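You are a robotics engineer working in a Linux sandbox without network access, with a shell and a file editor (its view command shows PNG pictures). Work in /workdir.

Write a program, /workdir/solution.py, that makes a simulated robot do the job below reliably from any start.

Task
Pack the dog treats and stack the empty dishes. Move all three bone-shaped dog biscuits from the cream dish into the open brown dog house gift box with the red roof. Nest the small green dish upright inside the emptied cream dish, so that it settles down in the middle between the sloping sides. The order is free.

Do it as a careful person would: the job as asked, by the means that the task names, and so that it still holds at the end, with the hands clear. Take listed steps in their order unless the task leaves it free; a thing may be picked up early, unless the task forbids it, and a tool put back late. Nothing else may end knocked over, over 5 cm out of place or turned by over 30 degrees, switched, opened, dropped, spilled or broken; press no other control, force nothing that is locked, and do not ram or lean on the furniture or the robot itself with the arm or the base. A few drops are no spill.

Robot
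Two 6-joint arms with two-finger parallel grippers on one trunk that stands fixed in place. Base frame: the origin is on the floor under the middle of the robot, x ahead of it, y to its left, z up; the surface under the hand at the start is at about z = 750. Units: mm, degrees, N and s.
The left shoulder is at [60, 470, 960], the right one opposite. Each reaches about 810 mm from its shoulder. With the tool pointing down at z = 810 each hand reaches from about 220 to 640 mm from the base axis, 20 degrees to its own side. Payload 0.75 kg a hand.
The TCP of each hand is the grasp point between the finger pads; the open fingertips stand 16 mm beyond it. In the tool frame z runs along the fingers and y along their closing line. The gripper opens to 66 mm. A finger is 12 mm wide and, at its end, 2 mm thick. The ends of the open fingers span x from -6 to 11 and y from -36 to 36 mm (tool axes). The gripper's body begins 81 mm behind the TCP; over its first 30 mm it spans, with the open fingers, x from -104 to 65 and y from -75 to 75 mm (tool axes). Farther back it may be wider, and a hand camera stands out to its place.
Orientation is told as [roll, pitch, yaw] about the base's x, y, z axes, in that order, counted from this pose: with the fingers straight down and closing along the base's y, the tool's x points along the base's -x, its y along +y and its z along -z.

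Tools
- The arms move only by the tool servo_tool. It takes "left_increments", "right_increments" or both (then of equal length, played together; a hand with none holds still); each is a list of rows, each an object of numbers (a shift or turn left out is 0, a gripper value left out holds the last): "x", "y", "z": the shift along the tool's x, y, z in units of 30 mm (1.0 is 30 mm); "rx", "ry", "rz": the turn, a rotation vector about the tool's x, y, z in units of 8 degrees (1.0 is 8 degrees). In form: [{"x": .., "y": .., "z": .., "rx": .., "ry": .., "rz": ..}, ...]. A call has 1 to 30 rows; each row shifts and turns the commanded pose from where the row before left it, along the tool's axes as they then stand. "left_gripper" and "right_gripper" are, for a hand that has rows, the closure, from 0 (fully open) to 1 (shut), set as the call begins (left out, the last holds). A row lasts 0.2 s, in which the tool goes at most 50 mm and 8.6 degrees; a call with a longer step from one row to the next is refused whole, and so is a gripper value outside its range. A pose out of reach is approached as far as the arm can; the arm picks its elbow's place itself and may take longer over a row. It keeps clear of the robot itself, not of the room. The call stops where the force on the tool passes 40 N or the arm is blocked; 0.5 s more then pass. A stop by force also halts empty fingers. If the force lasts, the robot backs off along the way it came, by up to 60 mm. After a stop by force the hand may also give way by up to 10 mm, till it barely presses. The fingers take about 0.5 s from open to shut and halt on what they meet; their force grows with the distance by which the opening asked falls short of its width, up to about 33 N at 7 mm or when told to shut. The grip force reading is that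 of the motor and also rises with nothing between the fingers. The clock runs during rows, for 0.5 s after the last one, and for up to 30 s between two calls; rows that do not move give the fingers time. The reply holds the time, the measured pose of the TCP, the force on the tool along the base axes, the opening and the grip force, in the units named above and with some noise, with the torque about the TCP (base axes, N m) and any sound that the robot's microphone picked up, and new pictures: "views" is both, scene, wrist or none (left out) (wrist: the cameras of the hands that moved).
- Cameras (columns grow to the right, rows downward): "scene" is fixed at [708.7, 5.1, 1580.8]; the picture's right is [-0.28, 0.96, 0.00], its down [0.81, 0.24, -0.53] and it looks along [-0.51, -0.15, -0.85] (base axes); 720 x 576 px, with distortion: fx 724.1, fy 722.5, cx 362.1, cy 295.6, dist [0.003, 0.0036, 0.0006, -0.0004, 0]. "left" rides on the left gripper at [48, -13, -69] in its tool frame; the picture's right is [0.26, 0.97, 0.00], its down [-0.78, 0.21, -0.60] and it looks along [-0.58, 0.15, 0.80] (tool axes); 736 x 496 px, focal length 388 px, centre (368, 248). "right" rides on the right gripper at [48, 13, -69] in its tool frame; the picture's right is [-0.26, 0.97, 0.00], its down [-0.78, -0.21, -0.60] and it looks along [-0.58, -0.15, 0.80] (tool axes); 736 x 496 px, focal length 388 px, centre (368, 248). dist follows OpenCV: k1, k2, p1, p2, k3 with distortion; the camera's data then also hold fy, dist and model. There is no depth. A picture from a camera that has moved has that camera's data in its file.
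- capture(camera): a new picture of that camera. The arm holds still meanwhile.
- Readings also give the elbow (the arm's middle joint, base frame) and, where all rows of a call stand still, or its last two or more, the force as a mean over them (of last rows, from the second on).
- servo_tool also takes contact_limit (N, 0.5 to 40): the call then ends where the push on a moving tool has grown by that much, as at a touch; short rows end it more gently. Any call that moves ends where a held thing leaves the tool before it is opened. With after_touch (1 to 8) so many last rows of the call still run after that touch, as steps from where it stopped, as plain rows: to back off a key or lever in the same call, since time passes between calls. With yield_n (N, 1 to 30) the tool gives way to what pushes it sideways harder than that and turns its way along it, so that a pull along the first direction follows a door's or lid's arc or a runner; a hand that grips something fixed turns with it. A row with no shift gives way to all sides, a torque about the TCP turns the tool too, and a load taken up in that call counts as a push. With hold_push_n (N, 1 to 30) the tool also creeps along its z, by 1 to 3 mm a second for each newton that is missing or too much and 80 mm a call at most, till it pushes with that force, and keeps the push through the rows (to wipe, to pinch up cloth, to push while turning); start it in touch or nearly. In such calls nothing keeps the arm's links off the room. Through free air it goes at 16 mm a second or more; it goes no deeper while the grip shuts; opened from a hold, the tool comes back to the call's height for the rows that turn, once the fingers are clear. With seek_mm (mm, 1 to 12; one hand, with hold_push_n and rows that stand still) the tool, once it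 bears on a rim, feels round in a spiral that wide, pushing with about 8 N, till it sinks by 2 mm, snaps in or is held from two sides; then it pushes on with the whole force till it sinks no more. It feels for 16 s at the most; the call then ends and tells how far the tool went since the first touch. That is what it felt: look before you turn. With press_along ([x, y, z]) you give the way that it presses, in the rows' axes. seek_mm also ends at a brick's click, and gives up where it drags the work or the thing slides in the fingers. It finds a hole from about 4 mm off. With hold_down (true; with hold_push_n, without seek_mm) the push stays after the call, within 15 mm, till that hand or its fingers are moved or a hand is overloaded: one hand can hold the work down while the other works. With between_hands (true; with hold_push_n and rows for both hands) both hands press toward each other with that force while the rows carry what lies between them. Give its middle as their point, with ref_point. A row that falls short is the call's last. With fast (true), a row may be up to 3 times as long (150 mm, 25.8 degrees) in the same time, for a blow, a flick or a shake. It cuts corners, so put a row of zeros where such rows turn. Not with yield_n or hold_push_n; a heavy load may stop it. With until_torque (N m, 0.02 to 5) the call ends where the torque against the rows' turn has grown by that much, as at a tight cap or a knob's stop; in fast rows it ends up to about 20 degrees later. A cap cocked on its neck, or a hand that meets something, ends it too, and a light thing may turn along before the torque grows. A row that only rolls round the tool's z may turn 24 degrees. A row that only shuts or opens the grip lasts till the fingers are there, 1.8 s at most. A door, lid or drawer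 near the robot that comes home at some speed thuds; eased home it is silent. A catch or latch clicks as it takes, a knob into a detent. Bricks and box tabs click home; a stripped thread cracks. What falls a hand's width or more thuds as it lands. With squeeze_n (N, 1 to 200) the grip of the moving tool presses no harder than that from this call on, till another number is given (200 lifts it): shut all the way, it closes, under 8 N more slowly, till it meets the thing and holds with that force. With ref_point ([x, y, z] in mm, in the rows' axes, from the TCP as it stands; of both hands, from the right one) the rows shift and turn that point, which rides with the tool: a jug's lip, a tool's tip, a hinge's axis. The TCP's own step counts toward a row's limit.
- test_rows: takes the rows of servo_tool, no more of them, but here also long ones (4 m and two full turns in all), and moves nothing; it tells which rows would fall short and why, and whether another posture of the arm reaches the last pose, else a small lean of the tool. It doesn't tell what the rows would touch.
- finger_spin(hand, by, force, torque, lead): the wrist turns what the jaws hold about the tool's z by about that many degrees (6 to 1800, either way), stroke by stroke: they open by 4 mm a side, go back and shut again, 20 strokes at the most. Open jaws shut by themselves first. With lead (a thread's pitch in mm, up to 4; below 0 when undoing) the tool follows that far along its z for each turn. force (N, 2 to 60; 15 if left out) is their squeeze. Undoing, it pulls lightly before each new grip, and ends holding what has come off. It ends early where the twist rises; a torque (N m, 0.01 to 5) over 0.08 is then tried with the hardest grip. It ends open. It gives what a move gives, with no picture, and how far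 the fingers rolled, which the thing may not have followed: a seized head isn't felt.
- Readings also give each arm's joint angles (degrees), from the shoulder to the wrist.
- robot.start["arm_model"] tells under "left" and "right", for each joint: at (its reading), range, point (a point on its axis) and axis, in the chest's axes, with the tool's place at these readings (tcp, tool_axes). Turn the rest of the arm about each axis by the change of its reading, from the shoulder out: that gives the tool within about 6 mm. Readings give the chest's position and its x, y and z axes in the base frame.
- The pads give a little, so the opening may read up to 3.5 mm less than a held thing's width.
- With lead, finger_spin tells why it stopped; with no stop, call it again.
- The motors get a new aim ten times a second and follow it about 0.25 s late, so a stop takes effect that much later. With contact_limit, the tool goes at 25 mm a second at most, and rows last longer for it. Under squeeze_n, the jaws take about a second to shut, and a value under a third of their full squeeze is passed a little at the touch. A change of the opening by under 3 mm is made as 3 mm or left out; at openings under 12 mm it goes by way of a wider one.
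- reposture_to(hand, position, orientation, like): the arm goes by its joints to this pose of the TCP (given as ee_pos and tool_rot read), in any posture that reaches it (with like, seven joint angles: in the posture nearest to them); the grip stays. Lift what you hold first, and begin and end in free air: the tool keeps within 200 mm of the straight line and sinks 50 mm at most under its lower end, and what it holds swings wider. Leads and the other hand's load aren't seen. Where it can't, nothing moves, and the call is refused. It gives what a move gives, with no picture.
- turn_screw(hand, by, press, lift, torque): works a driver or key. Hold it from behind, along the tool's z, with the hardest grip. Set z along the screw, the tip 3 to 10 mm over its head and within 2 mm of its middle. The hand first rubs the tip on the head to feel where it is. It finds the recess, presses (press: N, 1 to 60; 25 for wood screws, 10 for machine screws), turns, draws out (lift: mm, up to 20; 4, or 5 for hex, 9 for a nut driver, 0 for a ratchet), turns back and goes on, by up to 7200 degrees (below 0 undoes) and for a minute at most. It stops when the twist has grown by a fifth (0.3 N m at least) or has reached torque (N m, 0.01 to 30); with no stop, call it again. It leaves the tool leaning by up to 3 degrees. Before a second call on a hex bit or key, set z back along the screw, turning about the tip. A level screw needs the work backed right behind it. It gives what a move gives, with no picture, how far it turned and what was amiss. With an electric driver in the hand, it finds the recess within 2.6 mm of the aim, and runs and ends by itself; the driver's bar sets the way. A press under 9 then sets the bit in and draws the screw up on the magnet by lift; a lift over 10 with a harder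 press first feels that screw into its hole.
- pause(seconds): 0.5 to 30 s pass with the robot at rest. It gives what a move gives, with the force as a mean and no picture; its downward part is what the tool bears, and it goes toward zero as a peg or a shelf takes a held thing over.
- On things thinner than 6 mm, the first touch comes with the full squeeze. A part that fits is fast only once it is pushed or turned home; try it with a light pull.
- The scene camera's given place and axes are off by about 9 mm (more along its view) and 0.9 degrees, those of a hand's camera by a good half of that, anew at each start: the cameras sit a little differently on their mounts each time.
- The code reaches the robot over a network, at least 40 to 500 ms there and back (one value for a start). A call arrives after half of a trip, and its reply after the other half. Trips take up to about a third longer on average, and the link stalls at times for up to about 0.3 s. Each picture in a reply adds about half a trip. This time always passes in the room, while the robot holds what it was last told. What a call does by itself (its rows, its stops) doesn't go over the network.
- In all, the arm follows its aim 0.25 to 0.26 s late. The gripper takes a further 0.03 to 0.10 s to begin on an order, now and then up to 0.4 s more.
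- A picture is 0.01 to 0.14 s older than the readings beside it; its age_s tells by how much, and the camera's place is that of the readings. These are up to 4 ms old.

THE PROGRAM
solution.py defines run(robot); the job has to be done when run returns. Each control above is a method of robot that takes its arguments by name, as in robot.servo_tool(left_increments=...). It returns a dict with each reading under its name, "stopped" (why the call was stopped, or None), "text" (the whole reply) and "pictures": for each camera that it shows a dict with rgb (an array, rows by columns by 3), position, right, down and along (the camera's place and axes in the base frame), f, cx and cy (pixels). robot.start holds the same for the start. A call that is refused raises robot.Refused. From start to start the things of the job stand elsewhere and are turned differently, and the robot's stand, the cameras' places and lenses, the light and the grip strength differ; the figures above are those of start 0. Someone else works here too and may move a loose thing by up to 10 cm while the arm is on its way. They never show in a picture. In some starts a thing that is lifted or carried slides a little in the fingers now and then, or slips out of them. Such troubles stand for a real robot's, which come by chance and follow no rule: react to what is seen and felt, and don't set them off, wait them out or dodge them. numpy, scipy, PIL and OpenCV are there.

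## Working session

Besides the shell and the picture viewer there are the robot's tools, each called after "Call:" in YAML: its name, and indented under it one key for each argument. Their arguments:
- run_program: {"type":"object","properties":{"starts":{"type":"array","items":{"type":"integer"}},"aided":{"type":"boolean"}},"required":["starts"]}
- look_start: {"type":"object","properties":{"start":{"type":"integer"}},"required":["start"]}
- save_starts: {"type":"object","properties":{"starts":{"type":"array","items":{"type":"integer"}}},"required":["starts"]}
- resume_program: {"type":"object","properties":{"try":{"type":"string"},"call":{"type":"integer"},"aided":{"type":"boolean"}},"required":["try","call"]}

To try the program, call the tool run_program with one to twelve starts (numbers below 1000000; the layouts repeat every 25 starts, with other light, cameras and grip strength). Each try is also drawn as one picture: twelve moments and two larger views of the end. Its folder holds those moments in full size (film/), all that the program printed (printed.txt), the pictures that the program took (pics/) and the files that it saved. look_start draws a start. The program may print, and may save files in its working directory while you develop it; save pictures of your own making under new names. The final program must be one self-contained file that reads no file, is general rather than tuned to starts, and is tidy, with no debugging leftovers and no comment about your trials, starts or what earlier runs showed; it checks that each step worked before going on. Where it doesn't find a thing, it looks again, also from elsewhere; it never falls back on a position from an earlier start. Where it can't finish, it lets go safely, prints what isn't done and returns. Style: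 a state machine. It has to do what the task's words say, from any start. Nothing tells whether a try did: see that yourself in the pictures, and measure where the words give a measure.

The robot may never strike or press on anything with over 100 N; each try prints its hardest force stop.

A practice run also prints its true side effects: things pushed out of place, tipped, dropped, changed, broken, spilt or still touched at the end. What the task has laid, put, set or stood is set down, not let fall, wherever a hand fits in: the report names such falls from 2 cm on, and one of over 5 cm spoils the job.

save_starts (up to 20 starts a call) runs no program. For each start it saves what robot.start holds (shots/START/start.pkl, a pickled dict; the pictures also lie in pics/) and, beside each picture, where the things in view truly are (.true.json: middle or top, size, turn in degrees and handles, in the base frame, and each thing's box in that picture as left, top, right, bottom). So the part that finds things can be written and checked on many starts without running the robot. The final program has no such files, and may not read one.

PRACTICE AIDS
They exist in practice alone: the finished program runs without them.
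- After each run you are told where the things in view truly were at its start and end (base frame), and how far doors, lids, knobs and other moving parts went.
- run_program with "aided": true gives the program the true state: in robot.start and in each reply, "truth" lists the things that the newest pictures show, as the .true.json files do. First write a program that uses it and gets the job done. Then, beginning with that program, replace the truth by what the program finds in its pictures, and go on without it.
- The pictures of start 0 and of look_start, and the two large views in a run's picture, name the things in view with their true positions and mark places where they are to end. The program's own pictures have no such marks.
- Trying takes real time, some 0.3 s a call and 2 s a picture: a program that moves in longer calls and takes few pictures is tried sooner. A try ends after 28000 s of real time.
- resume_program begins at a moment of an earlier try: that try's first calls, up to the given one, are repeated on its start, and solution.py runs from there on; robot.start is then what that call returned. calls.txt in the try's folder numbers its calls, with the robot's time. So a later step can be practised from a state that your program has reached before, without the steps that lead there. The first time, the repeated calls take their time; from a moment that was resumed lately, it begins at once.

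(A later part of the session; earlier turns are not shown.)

```bash
cd /workdir && cat src/50_job.py
```

```text
# ---------------------------------------------------------------------------- the job

BISCUIT_COUNT, BISCUIT_SQUEEZE, FULL_SQUEEZE = 3, 12, 200
# The green dish is carried low over the table, and lifted just over the cream dish's rim.
CARRY_HEIGHT, CROSSING_HEIGHT = 24.0, CREAM.height + 9
# A thing is set down by aiming this far below what it is to stand on.
PRESS = 1.5
# Places that the hands look at when something is missing.
SEARCH_PLACES = [upright(x, y) for x in (290, 420, 550) for y in (-320, -190, -60, 70, 200)]


class Job:
    """The state machine. Each state is a method that returns the next state, or None at the end."""

    STEPS_ALLOWED, SETBACKS_ALLOWED, STEPS_TO_GIVE_UP = 160, 16, 10

    def __init__(self, robot):
        self.robot, self.table = robot, Table(robot)
        self.things = self.table.things
        self.hands = [Hand(robot, hand, self.table) for hand in ("right", "left")]
        self.hand = self.hands[0]
        self.target = self.nest_pose = self.nested = None
        self.packed = self.nestings = 0
        self.unsearched, self.giving_up = list(SEARCH_PLACES), False

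    def run(self):
        state, steps_left, setbacks = self.survey, self.STEPS_ALLOWED, 0
        while state and steps_left:
            try:
                state = state()
            except (Setback, self.robot.Refused) as setback:
                print(f"Setback: {setback}")
                if isinstance(setback, Lost):
                    self.search_from(setback.last_seen)
                state, setbacks = self.recover, setbacks + 1
            steps_left -= 1
            if state and not self.giving_up and (not steps_left or setbacks > self.SETBACKS_ALLOWED):
                state, steps_left, self.giving_up = self.recover, self.STEPS_TO_GIVE_UP, True
        self.report()

    def report(self):
        missing = max(BISCUIT_COUNT - self.packed, len(self.table.biscuits))
        if self.table.biscuits:
            print(f"Not done: {missing} of the biscuits still to be packed.")
        elif missing:
            print(f"Not confirmed: {missing} of the biscuits not seen to go into the box, and not found outside it.")
        if not self.is_nested():
            print("Not done: the green dish is not nested in the cream dish.")
        elif not missing:
            print("Done: the biscuits are in the box and the green dish is nested in the cream dish.")

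    def is_nested(self):
        """Whether the dishes have been seen nested, and not been seen elsewhere since."""
        return self.nested is not None and all(self.things.get(dish) is pose for dish, pose in self.nested.items())

    def search_from(self, pose):
        self.unsearched = sorted(SEARCH_PLACES, key=lambda other: apart(other, pose))

    def use(self, hand):
        if hand is not self.hand:
            self.hand.park()
            self.hand = hand
        return hand

    def preference(self, hand):
        return 15 if hand is self.hand and hand.levelled else 0

    # -- finding out what to do

    def survey(self):
        """Get the hands out of the way and see what is where."""
        self.hand.park()
        for hand in self.hands:
            hand.park()
        self.table.survey()
        return self.choose

    def choose(self):
        if self.giving_up:
            return None
        if self.unsearched and (len(self.things) < 3 or self.packed < BISCUIT_COUNT and not self.table.biscuits):
            return self.search
        if self.table.biscuits and BOX in self.things:
            return self.reach_biscuit
        if any(self.table.dish_under(pose) for pose in self.table.biscuits):
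            return None
        if GREEN in self.things and CREAM in self.things and not self.is_nested():
            return self.check_dishes
        return self.survey if apart(self.hand.pose, self.hand.home) > 20 else None

    def search(self):
        """Look for what is missing at the next place, with the nearer hand's camera."""
        at = self.unsearched.pop(0)
        hand = self.use(min(self.hands, key=lambda hand: apart(hand.home, at) - 15 * self.preference(hand)))
        hand.look_at(place(at) + ring(85, 0, 12))
        for shape in (BOX, CREAM, GREEN):
            if shape not in self.things:
                hand.spot(shape, at)
        self.table.update_biscuits(hand.view(), at, 110)
        return self.choose

    # -- the biscuits

    def plan_packing(self, hand, biscuit):
        pick = plan_pick(hand, biscuit, self.table.obstacles())
        held = inverse(pick.pose) @ biscuit
        return pick, plan_release(hand, self.things[BOX], held, BISCUIT.width_along(held), self.table.obstacles(BOX))

    def reach_biscuit(self):
        table, expected = self.table, self.table.biscuits[0]
        plans = {hand: self.plan_packing(hand, expected) for hand in self.hands}
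        hand = self.use(min(plans, key=lambda hand: sum(plan.cost for plan in plans[hand]) - self.preference(hand)))
        pick, release = plans[hand]
        if release.cost > TOO_COSTLY:
            raise Setback("the box is out of reach")
        around, dish = expected, table.dish_under(expected)
        if dish:
            table.forget_biscuits(self.things[dish], dish.radius + 20)
        if not hand.levelled:
            hand.inspect(BOX, release.pose)
        if dish:
            around = hand.inspect(dish, pick.pose)
        else:
            hand.look_at(place(expected) + ring(50, 0, 12), pick.pose)
        found = table.update_biscuits(hand.view(), around, 80)
        if not found:
            table.dismissed.append((BISCUIT, expected))
            raise Lost("there is no biscuit where one was expected", expected)

        def plan_for(biscuit):
            others = [apply(other, BISCUIT.solid) for other in found if other is not biscuit]
            return plan_pick(hand, biscuit, np.concatenate([table.obstacles(), *others])), biscuit

        hand.plan, biscuit = min(map(plan_for, found), key=lambda option: option[0].cost)
        if hand.plan.cost > TOO_COSTLY:
            raise Setback("there is no safe grip on the biscuit")
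        self.target = hand.close_in(biscuit, hand.relocate_biscuit, 45)
        table.forget_biscuits(biscuit, 1)
        return self.take_biscuit

    def take_biscuit(self):
        hand = self.hand
        hand.arrive()
        hand.grip(BISCUIT, self.target, BISCUIT_SQUEEZE)
        hand.withdraw(look="wrist")
        if hand.has_lost_load():
            raise Setback("the fingers closed on nothing")
        if not hand.measure_load() and abs(hand.opening - BISCUIT.width_along(hand.load.pose)) > 5:
            return self.put_down
        return self.reach_box

    def find_box(self):
        self.hand.inspect(BOX)
        self.hand.measure_load()
        return self.reach_box

    def reach_box(self):
        hand, held = self.hand, self.hand.load.pose
        hand.plan = plan_release(hand, self.things[BOX], held, hand.opening + 1.5, self.table.obstacles(BOX))
        if hand.plan.cost > TOO_COSTLY:
            return self.put_down

        def relocate(expected):
            hand.measure_load()
            if length(apply(hand.load.pose, BISCUIT.solid) - apply(held, BISCUIT.solid)).max() > 4.5:
                raise Setback("the biscuit has slid in the fingers")
            return hand.relocate(BOX, expected)

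        over_roof = (BOX.TOP + 12 - lowest(hand.plan.pose, hand.load)) / -hand.plan.pose[2, 2]
        hand.close_in(self.things[BOX], relocate, np.clip(over_roof, 45, 110), 22)
        return self.release_biscuit

    def release_biscuit(self):
        hand = self.hand
        hand.arrive()
        if hand.has_lost_load():
            raise Setback("the biscuit has slipped out")
        hand.let_go(hand.plan.opening)
        self.search_from(self.things[BOX])
        hand.withdraw(look="wrist")
        hand.relocate(BOX, self.things[BOX])
        self.packed += 1
        return self.choose if self.table.biscuits else self.survey

    # -- the dishes

    def plan_nesting(self, hand):
        green = self.things[GREEN]
        nest = upright(*place(self.things[CREAM])[:2], TABLE_Z + CREAM.floor)
        opening = 24 if apart(green, nest) > GREEN.radius + CREAM.radius else 14
        return plan_pinch(hand, green, nest, opening, self.table.obstacles(GREEN))

    def check_dishes(self):
        """See whether the green dish sits in the middle of the cream dish, or else whether that is empty."""
        plans = {hand: self.plan_nesting(hand) for hand in self.hands}
        hand = self.use(min(plans, key=lambda hand: plans[hand][0].cost - self.preference(hand)))
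        if not hand.levelled and BOX in self.things:
            hand.inspect(BOX)
        cream = hand.inspect(CREAM, plans[hand][1])
        if hand.spot(GREEN, cream, 30) and apart(self.things[GREEN], cream) < min(3 + 1.5 * self.nestings, 9):
            self.nested = {dish: self.things[dish] for dish in (GREEN, CREAM)}
            return self.survey
        return self.choose if self.table.update_biscuits(hand.view(), cream, 45) else self.reach_dish

    def reach_dish(self):
        hand = self.hand
        green = hand.inspect(GREEN, self.plan_nesting(hand)[0].pose)
        hand.plan, self.nest_pose = self.plan_nesting(hand)
        if hand.plan.cost > TOO_COSTLY:
            raise Setback("there is no safe grip on the green dish")
        tilt = 5.0 if self.table.may_lean(GREEN, green) else 1.5
        self.target = hand.close_in(green, lambda expected: hand.relocate(GREEN, expected, tilt), 45)
        return self.take_dish

    def take_dish(self):
        hand = self.hand
        hand.arrive()
        hand.grip(GREEN, self.target, FULL_SQUEEZE)
        if not self.table.may_lean(GREEN, self.target):
            hand.rise += self.table.floor_under(self.target, [CREAM]) - place(self.target)[2]
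        hand.way_out = hand.at_height(hand.pose, max(CARRY_HEIGHT, lowest(hand.pose, hand.load) + 8))
        hand.withdraw(look="wrist")
        self.check_dish_grip()
        return self.carry_dish

    def check_dish_grip(self):
        hand = self.hand
        if not hand.measure_load():
            raise Setback("the green dish is not in the fingers")
        if hand.pinch_depth() < 7:
            raise Setback("the green dish has slid too far in the fingers")

    def carry_dish(self):
        """Bring the green dish up to the side of the cream dish, and see that this still stands there."""
        hand, table, cream = self.hand, self.table, self.things[CREAM]
        goal = hand.level_over(cream, CARRY_HEIGHT, self.nest_pose)
        way = plan_low_way(hand, hand.pose, goal, table.obstacles(CREAM))
        way = way[:np.argmax(apart(way @ hand.load.pose, cream) < GREEN.radius + CREAM.radius + 14)]
        if len(way) < 2:
            return self.centre_dish
        hand.follow(way, 60, look="both")
        self.target = hand.pose @ hand.load.pose
        table.watch(table.scene(hand.reply), (BOX, CREAM))
        self.check_dish_grip()
        return self.centre_dish if self.things[CREAM] is cream else self.carry_dish

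    def centre_dish(self):
        """Lift the green dish over the rim and hold it above the middle."""
        hand, table = self.hand, self.table
        for _ in range(3):
            hand.carry_to(self.things[CREAM], CROSSING_HEIGHT, self.nest_pose, look="both")
            if not hand.measure_load():
                raise Setback("the green dish is not in the fingers")
            table.watch(table.scene(hand.reply), [CREAM])
            self.things[CREAM] = table.standing(hand.view(), CREAM, hand.relocate(CREAM, self.things[CREAM], 0.5))
            if apart(hand.pose @ hand.load.pose, self.things[CREAM]) < 5:
                break
        return self.set_dish

    def set_dish(self):
        self.hand.set_down(self.hand.level_over(self.things[CREAM], CREAM.floor - PRESS, self.nest_pose))
        self.nestings += 1
        return self.check_dishes

    # -- after a setback

    def recover(self):
        """Get clear of whatever the hand was at, and go on with what it holds or else from the start."""
        hand = self.hand
        if hand.load and hand.has_lost_load():
            self.search_from(hand.pose)
            self.table.dismissed.clear()
            hand.forget_load()
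        hand.withdraw()
        if hand.load is None:
            return self.survey
        if hand.load.shape is BISCUIT and BOX in self.things and not self.giving_up:
            return self.find_box
        return self.put_down

    def put_down(self):
        """Set the load on a free part of the table, near the last place at which it was safe."""
        hand, table = self.hand, self.table
        if hand.load.shape is GREEN:
            spot = table.free_spot(self.target, GREEN.radius)
            if apart(hand.pose @ hand.load.pose, spot) > 10:
                hand.carry_to(spot, CROSSING_HEIGHT, hand.plan.pose)
            goal = hand.level_over(spot, -PRESS, hand.pose)
        else:
            spot = table.free_spot(self.target, BISCUIT.LENGTH)
            goal = hand.at_height(spot @ frame(rotation=DOWN), -PRESS)
            hand.travel(shifted(goal, 40 * UP))
        hand.set_down(goal)
        table.dismissed.clear()
        self.search_from(spot)
        return self.survey


def run(robot):
    Job(robot).run()
```

```bash
cd /workdir && cat src/48_hand.py src/30_arm.py
```

```text
# ---------------------------------------------------------------------------- the hands at work

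class Hand(Arm):
    """An arm among the things on the table: it looks at them, closes in on them and holds them."""

    def __init__(self, robot, hand, table):
        super().__init__(robot, hand)
        self.table, self.things = table, table.things
        self.plan = self.way_out = None

    # -- getting about

    def travel(self, goal, run_in=0.0, **options):
        """Go over the things to a pose, the last run_in along the fingers."""
        before = self.within_reach(backed(goal, run_in))
        way = np.concatenate([plan_way(self, before, self.table.obstacles()), line_between(before, goal)])
        self.follow(way, 90 if self.load or run_in else 140, **options)

    def park(self):
        if apart(self.pose, self.home) > 20:
            self.travel(self.home)

    def at_height(self, pose, height):
        """The pose, raised or lowered till the load is that high over the table."""
        bottom = apply(pose @ self.load.pose, self.load.shape.solid)[:, 2].min()
        return shifted(pose, (TABLE_Z + height - bottom) * UP)

    def level_over(self, spot, height, like):
        """The pose, turned about like another, that holds the dish level at a height over a spot."""
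        dish = upright(*place(spot)[:2], TABLE_Z + height, yaw_of(like @ self.load.pose))
        return dish @ inverse(self.load.pose)

    def carry_to(self, spot, height, like, **options):
        """Bring the dish to a height, and then level over a spot."""
        start = self.at_height(self.pose, height)
        across = plan_low_way(self, start, self.level_over(spot, height, like), self.table.obstacles(CREAM))
        self.follow(np.concatenate([line_between(self.pose, start), across]), 50, **options)

    def advance(self, standoff, speed=50, **options):
        """Join the line along which the fingers come to the planned pose, and follow it to a standoff."""
        goal = self.plan.pose
        bend = backed(goal, 0.35 * standoff - 0.65 * place(inverse(goal) @ self.pose)[2])
        self.follow(lines_through(self.pose, bend, backed(goal, standoff)), speed, **options)

    def arrive(self):
        """The last stretch, in two parts so that the second mends the first's error."""
        self.advance(11)
        self.advance(0, 25)

    def withdraw(self, **options):
        way_out, self.way_out = self.way_out, None
        if way_out is not None:
            self.follow(line_between(self.pose, way_out), 50, **options)

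    def close_in(self, thing, relocate, *standoffs):
        """Stop at each standoff before the planned pose, and let the plan follow the thing as seen from there."""
        relative, opening = inverse(thing) @ self.plan.pose, None if self.load else self.plan.opening
        self.travel(backed(self.plan.pose, standoffs[0]), 30, look="wrist", opening=opening)
        for standoff in standoffs:
            for looks in range(3):
                if length(place(self.pose) - place(backed(self.plan.pose, standoff))) > 6:
                    self.advance(standoff, look="wrist")
                elif looks:
                    break
                thing = relocate(thing)
                self.plan = self.plan._replace(pose=thing @ relative)
                self.way_out = backed(self.plan.pose, standoffs[0])
        return thing

    # -- looking

    def look_at(self, points, like=None, look="wrist"):
        self.travel(plan_look(self, points, self.pose if like is None else like, self.table.obstacles()), look=look)

    def spot(self, shape, near, radius=140):
        """Find the box or a dish in the newest picture and note its pose; gives the sighting, or None."""
        view, table = self.view(), self.table
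        tilt = 4.0 if not self.levelled else 10.0 if table.may_lean(shape, near) else 1.5
        found = find(view, shape, place(near), radius, (15, 15, 8, tilt, tilt, 15))
        if not found:
            return None
        seen = found[0].pose
        if shape is BOX:
            self.things[BOX], self.levelled = self.level_by(seen), True
        else:
            self.things[shape] = seen if table.may_lean(shape, seen) else table.standing(view, shape, seen)
        return found[0]

    def inspect(self, shape, like=None):
        """Look at the box or a dish from above, till it is seen whole or where it was expected."""
        table = self.table
        for _ in range(3):
            expected = self.things[shape]
            self.look_at(apply(expected, shape.landmarks), like, look="both")
            seen, scene = self.spot(shape, expected), table.scene(self.reply)
            if seen:
                table.align(scene, shape)
            table.watch(scene, [each for each in self.things if not (seen and each is shape)])
            if seen and (seen.shown > 0.9 or apart(expected, self.things[shape]) < 25):
                return self.things[shape]
            if self.things[shape] is expected:
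                break
        table.dismissed.append((shape, self.things.pop(shape)))
        raise Lost(f"the {shape.name} is not where it was expected", expected)

    def relocate(self, shape, expected, tilt=1.5):
        """The pose of the box or a dish in the newest picture, taken from close by."""
        seen = find_again(self.view(), shape, expected, (6, 6, 3, tilt, tilt, 3), ring(10, 0, 6))
        if seen is None or differs(shape, expected, seen, 25):
            raise Setback(f"the {shape.name} is no longer where it was")
        self.things[shape] = seen
        return seen

    def relocate_biscuit(self, expected):
        found = self.table.find_biscuits(self.view(), place(expected), 12, height_doubt=4.0)
        seen = min(found, key=lambda pose: apart(pose, expected), default=None)
        if seen is None or apart(seen, expected) > 10:
            raise Setback("the biscuit is no longer where it was")
        return BISCUIT.nearest_twin(seen, expected)

    # -- holding

    def grip(self, shape, pose, squeeze):
        self.send(rests=7, opening=0, squeeze_n=squeeze)
        self.load = Load(shape, inverse(self.plan.pose) @ pose)
        self.things.pop(shape, None)

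    def let_go(self, opening):
        self.forget_load()
        self.send(rests=4, opening=opening)

    def forget_load(self):
        """The held thing is taken to lie where it was last held."""
        if self.load.shape is GREEN:
            self.things[GREEN] = upright(*place(self.pose @ self.load.pose)[:2])
        self.load = None

    def has_lost_load(self):
        return "left the tool" in (self.reply["stopped"] or "") or self.opening < self.load.shape.LEAST_OPENING

    def measure_load(self):
        """See how the held thing sits in the fingers, in which it may have slid; False if it isn't seen there."""
        shape, held = self.load
        slides = shape.REACH * np.array([[0.8], [1.6], [2.4]]) * axes(self.pose)[:, 2]
        seen = find_again(self.view(with_load=True), shape, self.pose @ held, (4, 4, 4, 7, 7, 7), slides)
        if seen is not None:
            self.load = Load(shape, inverse(self.pose) @ seen)
        return seen is not None

    def pinch_depth(self):
        """How far below the held dish's rim the fingertips reach."""
        return GREEN.height - apply(inverse(self.load.pose), (PAD_X, 0, TIP_Z))[2]

    def set_down(self, goal):
        """Lower the load straight to a pose in which it rests, open the fingers and draw them out."""
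        self.way_out = self.pose
        self.follow(line_between(self.pose, shifted(goal, 10 * UP)), 40)
        self.follow(line_between(self.pose, goal), 20)
        self.way_out = backed(self.pose, 45)
        self.let_go(self.opening + 8)
        self.withdraw()


# ---------------------------------------------------------------------------- the arms

DOWN = np.diag([-1.0, 1.0, -1.0])
FULLY_OPEN = 66.0
Load = namedtuple("Load", "shape pose")


class Linkage:
    """The kinematics of one arm. Joints: waist, shoulder, elbow, forearm roll, wrist pitch, spin."""

    UPPER_ARM, FOREARM, HAND = np.array([60.0, 0.0, 300.0]), 300.0, 199.7
    FLANGE = np.array([[0.0, 0.0, 1.0], [0.0, 1.0, 0.0], [-1.0, 0.0, 0.0]])

    def __init__(self, shoulder):
        self.shoulder = np.array(shoulder, float)

    def pose(self, joints):
        waist, shoulder, elbow, roll, pitch, spin = joints.T
        upper = turn(z=waist) @ turn(y=shoulder)
        fore = upper @ turn(y=elbow - 90)
        tool = fore @ turn(x=roll) @ turn(y=pitch) @ turn(x=spin) @ self.FLANGE
        wrist = self.shoulder + upper @ self.UPPER_ARM + fore[..., 0] * self.FOREARM
        return frame(wrist + tool[..., 2] * self.HAND, tool)

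    def wrist(self, pose):
        """The way from the shoulder to the wrist."""
        return place(backed(pose, self.HAND)) - self.shoulder

    def joints(self, pose):
        def angle_between(first, second, opposite):
            cosine = (first ** 2 + second ** 2 - opposite ** 2) / (2 * first * second)
            return np.degrees(np.arccos(np.clip(cosine, -1, 1)))

        wrist, upper, crank = self.wrist(pose), length(self.UPPER_ARM), bearing(self.UPPER_ARM[::-2])
        waist, stretch = bearing(wrist), length(wrist)
        shoulder = np.degrees(np.arccos(wrist[..., 2] / stretch)) - angle_between(upper, stretch, self.FOREARM) - crank
        elbow = 180 + crank - angle_between(upper, self.FOREARM, stretch)
        rest = transposed(turn(z=waist) @ turn(y=shoulder + elbow - 90)) @ axes(pose) @ self.FLANGE.T
        roll = np.arctan2(rest[..., 1, 0], -rest[..., 2, 0])
        pitch = np.arccos(np.clip(rest[..., 0, 0], -1, 1))
        spin = np.arctan2(rest[..., 0, 1], rest[..., 0, 2])
        return np.stack([waist, shoulder, elbow, *np.degrees([roll, pitch, spin])], -1)


class Arm:
    """One arm with its camera. Poses are corrected for what the camera has shown of the readings' error."""

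    # By how much the command must lead each joint when the joint turns down, and when it turns up.
    LEAD = np.array([[-0.17, -2.0, -0.4, -0.3, -0.35, -0.3], [0.17, 0.45, 0.55, 0.3, 0.2, 0.3]])
    STRETCH = 585.0

    def __init__(self, robot, hand):
        self.robot, self.hand = robot, hand
        self.side = 1.0 if hand == "right" else -1.0
        self.linkage = Linkage((60.0, -470.0 * self.side, 960.0))
        self.home = upright(340.0, -450.0 * self.side, 1060.0) @ frame(rotation=DOWN)
        self.skew, self.rise, self.levelled = np.eye(3), 0.0, False
        self.lead = self.LEAD.copy()
        self.load = self.picture = None
        self.note(robot.start)
        self.aim = self.reading
        self.cast = colour_cast(self.picture)
        self.mount = self.find_mount(self.picture)

    def note(self, reply):
        self.reply = reply
        rotation = Rotation.from_euler("xyz", reply[f"{self.hand}_tool_rot"], degrees=True).as_matrix()
        self.reading = frame(reply[f"{self.hand}_ee_pos"], rotation @ DOWN)
        self.opening = float(reply[f"{self.hand}_opening"])
        self.picture = reply["pictures"].get(self.hand) or self.picture

    def find_mount(self, picture):
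        """Where the camera really sits on the hand, from how it sees the fingers."""
        given = inverse(self.reading) @ camera_pose(picture)
        seen = fit(View(picture, given, self.cast), Fingers(self.opening), frame(), (4, 4, 4, 0.3, 0.3, 0.3), 10.0)
        return inverse(seen.pose) @ given if seen.support > 0.4 else given

    # -- readings and true poses

    def skew_at(self, pose):
        waist = turn(z=bearing(self.linkage.wrist(pose)))
        return waist @ self.skew @ transposed(waist)

    def true(self, reading):
        return frame(place(reading) + self.rise * UP, self.skew_at(reading) @ axes(reading))

    def as_read(self, pose):
        return frame(place(pose) - self.rise * UP, transposed(self.skew_at(pose)) @ axes(pose))

    @property
    def pose(self):
        return self.true(self.reading)

    def level_by(self, seen):
        """Correct the hand's pose so that a thing seen from it stands on the table; gives the thing's pose."""
        before = self.pose
        levelling, waist = turn(z=yaw_of(seen)) @ axes(seen).T, turn(z=bearing(self.linkage.wrist(self.reading)))
        self.skew = waist.T @ levelling @ waist @ self.skew
        self.rise += TABLE_Z - place(self.pose @ inverse(before) @ seen)[2]
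        return self.pose @ inverse(before) @ seen

    def strain(self, poses):
        """How awkward poses are for the arm: 0 is easy, and above 30 they are to be avoided."""
        readings = self.as_read(poses)
        stretch, joints = length(self.linkage.wrist(readings)), self.linkage.joints(readings)
        _, shoulder, elbow, roll, pitch, spin = joints.T
        return (0.3 * excess(stretch, self.STRETCH - 20) + 3 * excess(stretch, self.STRETCH)
                + 0.25 * excess(45, pitch) + 6 * excess(17, pitch) + 4 * excess(pitch, 115)
                + 0.1 * excess(abs(roll), 60) + 4 * excess(abs(roll), 120) + 6 * excess(abs(spin), 160)
                + 4 * excess(elbow, 160) + 4 * excess(shoulder, 65))

    def wrist_travel(self, poses, start):
        """How far the wrist's joints turn on the way from a start to each pose."""
        ends, start = (self.linkage.joints(self.as_read(each)) for each in (poses, start))
        return abs(ends - start)[..., 3:].sum(axis=-1)

    def within_reach(self, pose):
        """The pose, drawn level toward the shoulder as far as the arm's length asks."""
        wrist = self.linkage.wrist(self.as_read(pose))
        room = np.sqrt(self.STRETCH ** 2 - wrist[2] ** 2)
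        return shifted(pose, -excess(length(wrist[:2]), room) * unit(wrist * (1, 1, 0)))

    # -- moving

    def joint_way(self, first, second, count=30):
        ends = self.linkage.joints(self.as_read(np.array([first, second])))
        return self.true(self.linkage.pose(np.linspace(*ends, count)))

    def follow(self, way, speed, **options):
        """Go along a way of poses, with the command leading each joint by its friction."""
        readings = self.as_read(way)
        effort = np.maximum(length(np.diff(place(readings), axis=0)) / (0.2 * speed),
                            length(turn_between(readings[:-1], readings[1:])) / min(0.06 * speed, 7.0))
        effort = np.r_[0, np.cumsum(effort + 1e-6)]
        part = np.linspace(0, 1, int(1.2 * effort[-1]) + 2)[1:]
        part = (part - 0.08 * np.sin(2 * np.pi * part)) * effort[-1]
        joints = np.stack([np.interp(part, effort, each) for each in self.linkage.joints(readings).T], 1)
        held = self.linkage.joints(self.reading)
        lead, sense, commands = self.linkage.joints(self.aim) - held, np.zeros(6), []
        for row in joints:
            turning = abs(row - held) > 0.08
            sense[turning], held[turning] = np.sign(row - held)[turning], row[turning]
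            lead[turning] = np.where(sense > 0, self.lead[1], self.lead[0])[turning]
            commands.append(held + lead)
        self.send(self.linkage.pose(np.array(commands)), **options)
        shortfall = np.clip(held - self.linkage.joints(self.reading), -0.6, 0.6)
        self.lead += 0.5 * shortfall * (np.array([[-1], [1]]) == sense)

    def send(self, aims=(), rests=0, opening=None, look=None, **options):
        """Command a series of poses and then some rows of rest; look names the pictures wanted at the end."""
        rows, ends = [], []
        for aim in aims:
            last = ends[-1] if ends else self.aim
            count = 2 + int(max(length(place(aim) - place(last)) / 48, length(turn_between(last, aim)) / 8.3))
            steps = line_between(last, aim, count)
            for before, after in zip(steps, steps[1:]):
                shift, spin = place(inverse(before) @ after) / 30, turn_between(before, after) / 8
                rows.append(dict(zip(("x", "y", "z", "rx", "ry", "rz"), map(float, (*shift, *spin)))))
                ends.append(after)
        rests = max(rests, 1 if look else 0)
        rows, ends = rows + [{}] * rests, ends + [ends[-1] if ends else self.aim] * rests
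        if opening is not None:
            options[f"{self.hand}_gripper"] = float(np.clip(1 - opening / FULLY_OPEN, 0, 1))
        for first in range(0, len(rows), 30):
            last = min(first + 30, len(rows))
            views = look if look and last == len(rows) else "none"
            self.note(self.robot.servo_tool(**{f"{self.hand}_increments": rows[first:last]}, views=views, **options))
            self.aim = ends[last - 1]
            if self.reply["stopped"] or "out of reach" in self.reply["text"]:
                self.aim = self.reading
                raise Setback(f"the {self.hand} arm stopped: {self.reply['stopped'] or 'out of reach'}")

    def view(self, with_load=False):
        """The newest picture of the hand's camera, without the fingers and, as a rule, what they hold."""
        view = View(self.picture, self.pose @ self.mount, self.cast)
        for finger in Fingers(self.opening + (2.0 if self.load else 0.0)).both:
            view.hide(apply(self.pose, finger))
        if self.load and not with_load:
            view.hide(apply(self.pose @ self.load.pose, self.load.shape.corners), border=8)
        return view
```

```bash
cd /workdir && cat src/10_base.py src/20_vision.py
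```

```text
"""Pack three dog biscuits into the dog house box and nest the green dish in the cream dish.

Things are found by fitting their outlines to the pictures. The hands close in on them under
their own cameras, and a state machine checks each step before it goes on.
Units: mm, degrees, N. A pose is a 4 x 4 matrix; most helpers also take a stack of poses.
"""
from collections import namedtuple

import cv2
import numpy as np
from scipy.spatial.transform import Rotation

TABLE_Z = 750.0
UP = np.array([0.0, 0.0, 1.0])


class Setback(Exception):
    """A step did not work out."""


class Lost(Setback):
    """A thing is not where it was last seen."""

    def __init__(self, message, last_seen):
        super().__init__(message)
        self.last_seen = last_seen


# ---------------------------------------------------------------------------- geometry

def turn(x=0.0, y=0.0, z=0.0):
    """The rotation matrix of a rotation vector."""
    vector = np.stack(np.broadcast_arrays(x, y, z), -1).astype(float)
    return Rotation.from_rotvec(vector, degrees=True).as_matrix()


def turn_between(first, second):
    """The rotation vector that takes one pose's axes to another's, in the first's axes."""
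    return Rotation.from_matrix(transposed(axes(first)) @ axes(second)).as_rotvec(degrees=True)


def transposed(rotation):
    return np.swapaxes(rotation, -1, -2)


def frame(position=(0, 0, 0), rotation=np.eye(3)):
    pose = np.zeros(np.broadcast_shapes(np.shape(position)[:-1], rotation.shape[:-2]) + (4, 4))
    pose[..., :3, :3], pose[..., :3, 3], pose[..., 3, 3] = rotation, position, 1.0
    return pose


def place(pose):
    return pose[..., :3, 3]


def axes(pose):
    return pose[..., :3, :3]


def inverse(pose):
    back = transposed(axes(pose))
    return frame(-(back @ place(pose)[..., None])[..., 0], back)


def apply(pose, points):
    origin = place(pose)[:, None] if pose.ndim > 2 else place(pose)
    return np.asarray(points, float) @ transposed(axes(pose)) + origin


def shifted(pose, shift):
    return frame(place(pose) + shift, axes(pose))


def backed(tool, distance):
    """A tool pose drawn back along the fingers."""
    return shifted(tool, -distance * tool[..., :3, 2])


def upright(x, y, z=TABLE_Z, yaw=0.0):
    return frame((x, y, z), turn(z=yaw))


def bearing(vector):
    return np.degrees(np.arctan2(vector[..., 1], vector[..., 0]))


def yaw_of(pose):
    return bearing(pose[..., :3, 0])


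def tilt_of(pose):
    return np.degrees(np.arccos(np.clip(pose[..., 2, 2], -1, 1)))


def length(vectors):
    return np.linalg.norm(vectors, axis=-1)


def apart(first, second):
    """The level distance between two poses."""
    return length(first[..., :2, 3] - second[..., :2, 3])


def unit(vectors):
    return vectors / np.maximum(length(vectors), 1e-9)[..., None]


def ramp(value, low, high):
    return np.clip((value - low) / (high - low), 0.0, 1.0)


def excess(value, limit):
    return np.maximum(value - limit, 0.0)


def ring(radius, z, count=48):
    angle = np.linspace(0, 2 * np.pi, count, endpoint=False)
    return np.stack([radius * np.cos(angle), radius * np.sin(angle), np.full(count, float(z))], 1)


def line_between(first, second, count=12):
    """Poses along the straight way from one pose to another, both included."""
    part = np.linspace(0, 1, count)[:, None]
    return frame(place(first) + part * (place(second) - place(first)),
                 axes(first) @ turn(*(part * turn_between(first, second)).T))


def lines_through(*poses):
    return np.concatenate([line_between(first, second) for first, second in zip(poses, poses[1:])])


def level_grid(middle, radius, z, step):
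    """A square grid of places on a level plane."""
    line = np.arange(-radius, radius + step, step)
    x, y = np.meshgrid(middle[0] + line, middle[1] + line)
    return np.stack([x, y, np.full(x.shape, z)], -1)


def gap_to_block(*beyond):
    """The distance to a block, from how far a point lies beyond its faces along each axis."""
    beyond = np.broadcast_arrays(*beyond)
    return np.sqrt(sum(np.square(np.maximum(each, 0)) for each in beyond)) + np.minimum(np.max(beyond, axis=0), 0)


# ---------------------------------------------------------------------------- pictures

class View:
    """A picture with its camera, and maps of how well each pixel has each thing's colour."""

    def __init__(self, picture, pose, cast):
        self.pose = pose
        self.focal = np.array([picture["f"], picture.get("fy", picture["f"])], float)
        self.centre = np.array([picture["cx"], picture["cy"]], float) - 0.5
        self.rgb, reddish, yellowish = hues(picture)
        reddish, yellowish = reddish - cast[0], yellowish - cast[1]
        lit = ramp(self.rgb.max(axis=2), 20, 35)
        self.colours = {
            "red": ramp(reddish, 0.45, 0.7) * ramp(-yellowish, -0.4, -0.2) * lit,
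            "kraft": ramp(yellowish, 0.12, 0.25) * ramp(reddish, 0.05, 0.15),
            "warm": ramp(reddish + yellowish, 0.2, 0.45),
            "biscuit": ramp(reddish + yellowish, 0.45, 0.7) * ramp(yellowish, 0.22, 0.36) * lit,
            "green": ramp(-reddish, 0.08, 0.17) * ramp(yellowish, -0.14, -0.06) * lit,
            "dark": 1 - ramp(self.rgb[..., 1] / np.percentile(self.rgb[..., 1], 75), 0.3, 0.62),
        }
        self.free = np.zeros(self.rgb.shape[:2], np.uint8)
        self.free[4:-4, 4:-4] = 1

    def project(self, points):
        seen = apply(inverse(self.pose), points)
        return seen[..., :2] / np.maximum(seen[..., 2:], 1.0) * self.focal + self.centre

    def rays(self, pixels):
        return unit(np.c_[(pixels - self.centre) / self.focal, np.ones(len(pixels))] @ axes(self.pose).T)

    def scale_at(self, point):
        """Pixels to the millimetre."""
        return self.focal[0] / max(apply(inverse(self.pose), point)[2], 30.0)

    def hide(self, points, border=5):
        """Leave out the part of the picture that a convex body covers."""
        hull = cv2.convexHull(self.project(points).astype(np.int32))
        cv2.fillConvexPoly(self.free, hull, 0)
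        cv2.polylines(self.free, [hull], True, 0, 2 * border)

    def shows(self, pixels):
        return read(self.free, pixels, cv2.INTER_NEAREST) > 0

    def slid_to(self, pose, z):
        """A pose moved along the line of sight to a given height."""
        sight = place(pose) - place(self.pose)
        return shifted(pose, sight * (z - place(pose)[2]) / sight[2])

    def edges(self, pixels, normals, colour, reach):
        """How far along each normal the best edge lies at which the colour ends, and its strength."""
        steps = np.arange(-np.ceil(reach) - 3, np.ceil(reach) + 3.1, 0.5)
        lines = pixels[:, None] + steps[:, None] * normals[:, None]
        along = read(self.rgb, lines)
        change = np.linalg.norm(along[:, 8:-4] - along[:, 4:-8], axis=2)
        steps = steps[6:-6]
        worth = np.minimum(change, 25 + 0.1 * change) * np.exp(-0.5 * (steps / reach) ** 2)
        worth[:, [0, -1]] = 0
        worth[:, 1:-1] *= (change[:, 1:-1] >= change[:, :-2]) & (change[:, 1:-1] > change[:, 2:])
        if colour:
            match = read(self.colours[colour], lines)
            fall = match[:, :-12] - match[:, 12:]
            worth *= fall > 0.4 * fall.max(axis=1, keepdims=True) + 0.05
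        rows, best = np.arange(len(pixels)), np.clip(worth.argmax(axis=1), 1, len(steps) - 2)
        before, peak, after = (change[rows, best + k] for k in (-1, 0, 1))
        fine = 0.25 * (before - after) / np.minimum(before - 2 * peak + after, -1e-6)
        return steps[best] + np.clip(fine, -0.5, 0.5), worth[rows, best]


def read(image, pixels, blend=cv2.INTER_LINEAR):
    grid = np.asarray(pixels, np.float32)
    if grid.ndim == 2:
        return read(image, grid[None], blend)[0]
    return cv2.remap(image, grid[..., 0], grid[..., 1], blend)


def hues(picture):
    rgb = cv2.GaussianBlur(np.asarray(picture["rgb"], np.float32), (0, 0), 0.8)
    level = np.log(rgb + 4)
    return rgb, level[..., 0] - level[..., 1], level[..., 1] - level[..., 2]


def colour_cast(picture):
    """The hue that the grey table has in this camera."""
    rgb, reddish, yellowish = hues(picture)
    grey = (rgb[..., 1] > np.percentile(rgb[..., 1], 55)) & (abs(reddish) < 0.25) & (abs(yellowish) < 0.25)
    return (float(np.median(reddish[grey])), float(np.median(yellowish[grey]))) if grey.any() else (0.0, 0.0)


def camera_pose(picture):
    basis = np.stack([picture["right"], picture["down"], picture["along"]], 1)
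    return frame(picture["position"], Rotation.from_matrix(basis).as_matrix())


def correlate(image, kernel):
    return cv2.filter2D(image.astype(np.float32), -1, kernel.astype(np.float32), borderType=cv2.BORDER_CONSTANT)


def peaks(score, least, spacing, most):
    """The highest separate maxima of a map, as (row, column)."""
    score, found = score.copy(), []
    while len(found) < most and score.max() > least:
        row, column = np.unravel_index(score.argmax(), score.shape)
        found.append((row, column))
        cv2.circle(score, (int(column), int(row)), spacing, -1.0, -1)
    return found


# ---------------------------------------------------------------------------- outline fitting

Sighting = namedtuple("Sighting", "pose support shown")


def fit(view, shape, guess, spread, reach):
    """Move a shape till its outline lies on the picture's edges.

    spread is the doubt in the guess's place and turn (base axes), reach that in its outline.
    The result tells what part of the outline is in view, and what part of that has an edge.
    """
    pose, change = guess, np.zeros(6)
    stiffness = 1.0 / np.square(np.asarray(spread, float))
    scale = view.scale_at(place(guess))
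    least = max(2.0, 0.8 * scale)
    for span in np.geomspace(max(reach * scale, least), least, 6).tolist() + [least, None]:
        points, normals, colours = shape.outline(view, pose)
        pixels = view.project(apply(pose, points))
        shown = view.shows(pixels) if len(points) else np.zeros(0, bool)
        if shown.sum() < 10:
            return Sighting(guess, 0.0, 0.0)
        offset, strength = np.zeros((2, len(points)))
        for colour in set(colours[shown]):
            part = shown & (colours == colour)
            offset[part], strength[part] = view.edges(pixels[part], normals[part], colour, span or 2 * least)
        if span is None:
            met = ramp(strength, 4, 14) * ramp(-abs(offset) / least, -1.0, -0.5)
            return Sighting(pose, met.sum() / shown.sum(), shown.mean())
        found = strength > 6
        points, normals = points[found], normals[found]
        targets = pixels[found] + normals * offset[found, None]
        for _ in range(3):
            places = apply(pose, points)
            pixels = view.project(places)
            miss = ((targets - pixels) * normals).sum(axis=1)
            slope = np.stack([((view.project(places + 0.01 * way) - pixels) * normals).sum(axis=1) / 0.01
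                              for way in np.eye(3)], 1)
            slope = np.c_[slope, np.radians(np.cross(places - place(pose), slope))]
            weight = 1.0 / (1.0 + (3.0 * miss / span) ** 2) / (0.5 * span) ** 2
            change += np.linalg.solve(slope.T * weight @ slope + np.diag(stiffness),
                                      slope.T @ (weight * miss) - stiffness * change)
            pose = frame(place(guess) + change[:3], turn(*change[3:]) @ axes(guess))


def merit(sighting):
    return sighting.support * np.sqrt(sighting.shown)


def believable(view, shape, sighting, least_shown=0.3):
    return sighting.support > shape.SUPPORT and sighting.shown > least_shown and shape.looks_right(view, sighting.pose)


def distinct(view, shape, sightings):
    """The believable sightings, the best first and each thing once."""
    kept = []
    for each in sorted(sightings, key=merit, reverse=True):
        if believable(view, shape, each) and not any(shape.same(each.pose, other.pose) for other in kept):
            kept.append(each)
    return kept


def find(view, shape, near, radius, spread):
    """Every sighting of a shape within a radius of a place."""
    guesses = shape.guesses(view, near, radius)
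    return distinct(view, shape, [fit(view, shape, guess, spread, shape.REACH) for guess in guesses])


def find_again(view, shape, expected, spread, shifts):
    """The pose of a shape that is about where expected, or shifted by about one of shifts; None if it isn't."""
    best = fit(view, shape, expected, spread, shape.REACH)
    for shift in shifts:
        if best.support < 0.85:
            best = max(best, fit(view, shape, shifted(expected, shift), spread, shape.REACH), key=merit)
    return best.pose if believable(view, shape, best, 0.12) else None


def hull_outline(view, pose, corners, count):
    """Points spread along the outline of a convex body, with their outward normals in the picture."""
    places = apply(pose, corners)
    pixels, depth = view.project(places), np.maximum(apply(inverse(view.pose), places)[:, 2], 1.0)
    hull = cv2.convexHull(pixels.astype(np.float32), returnPoints=False)[:, 0]
    sides = pixels[np.roll(hull, -1)] - pixels[hull]
    ends = np.r_[0, np.cumsum(np.linalg.norm(sides, axis=1))]
    at = np.interp((np.arange(count) + 0.5) / count * ends[-1], ends, np.arange(len(ends)))
    side, part = at.astype(int), at % 1
    first, second = hull[side], np.roll(hull, -1)[side]
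    part = (part * depth[first] / (part * depth[first] + (1 - part) * depth[second]))[:, None]
    return corners[first] * (1 - part) + corners[second] * part, unit(sides[side])[:, ::-1] * [1, -1]


def across(view, pose, points, tangents):
    """Normals, in the picture, of edges that run through points along tangents."""
    step = view.project(apply(pose, points + 0.1 * tangents)) - view.project(apply(pose, points))
    return unit(step)[:, ::-1] * [1, -1]
```

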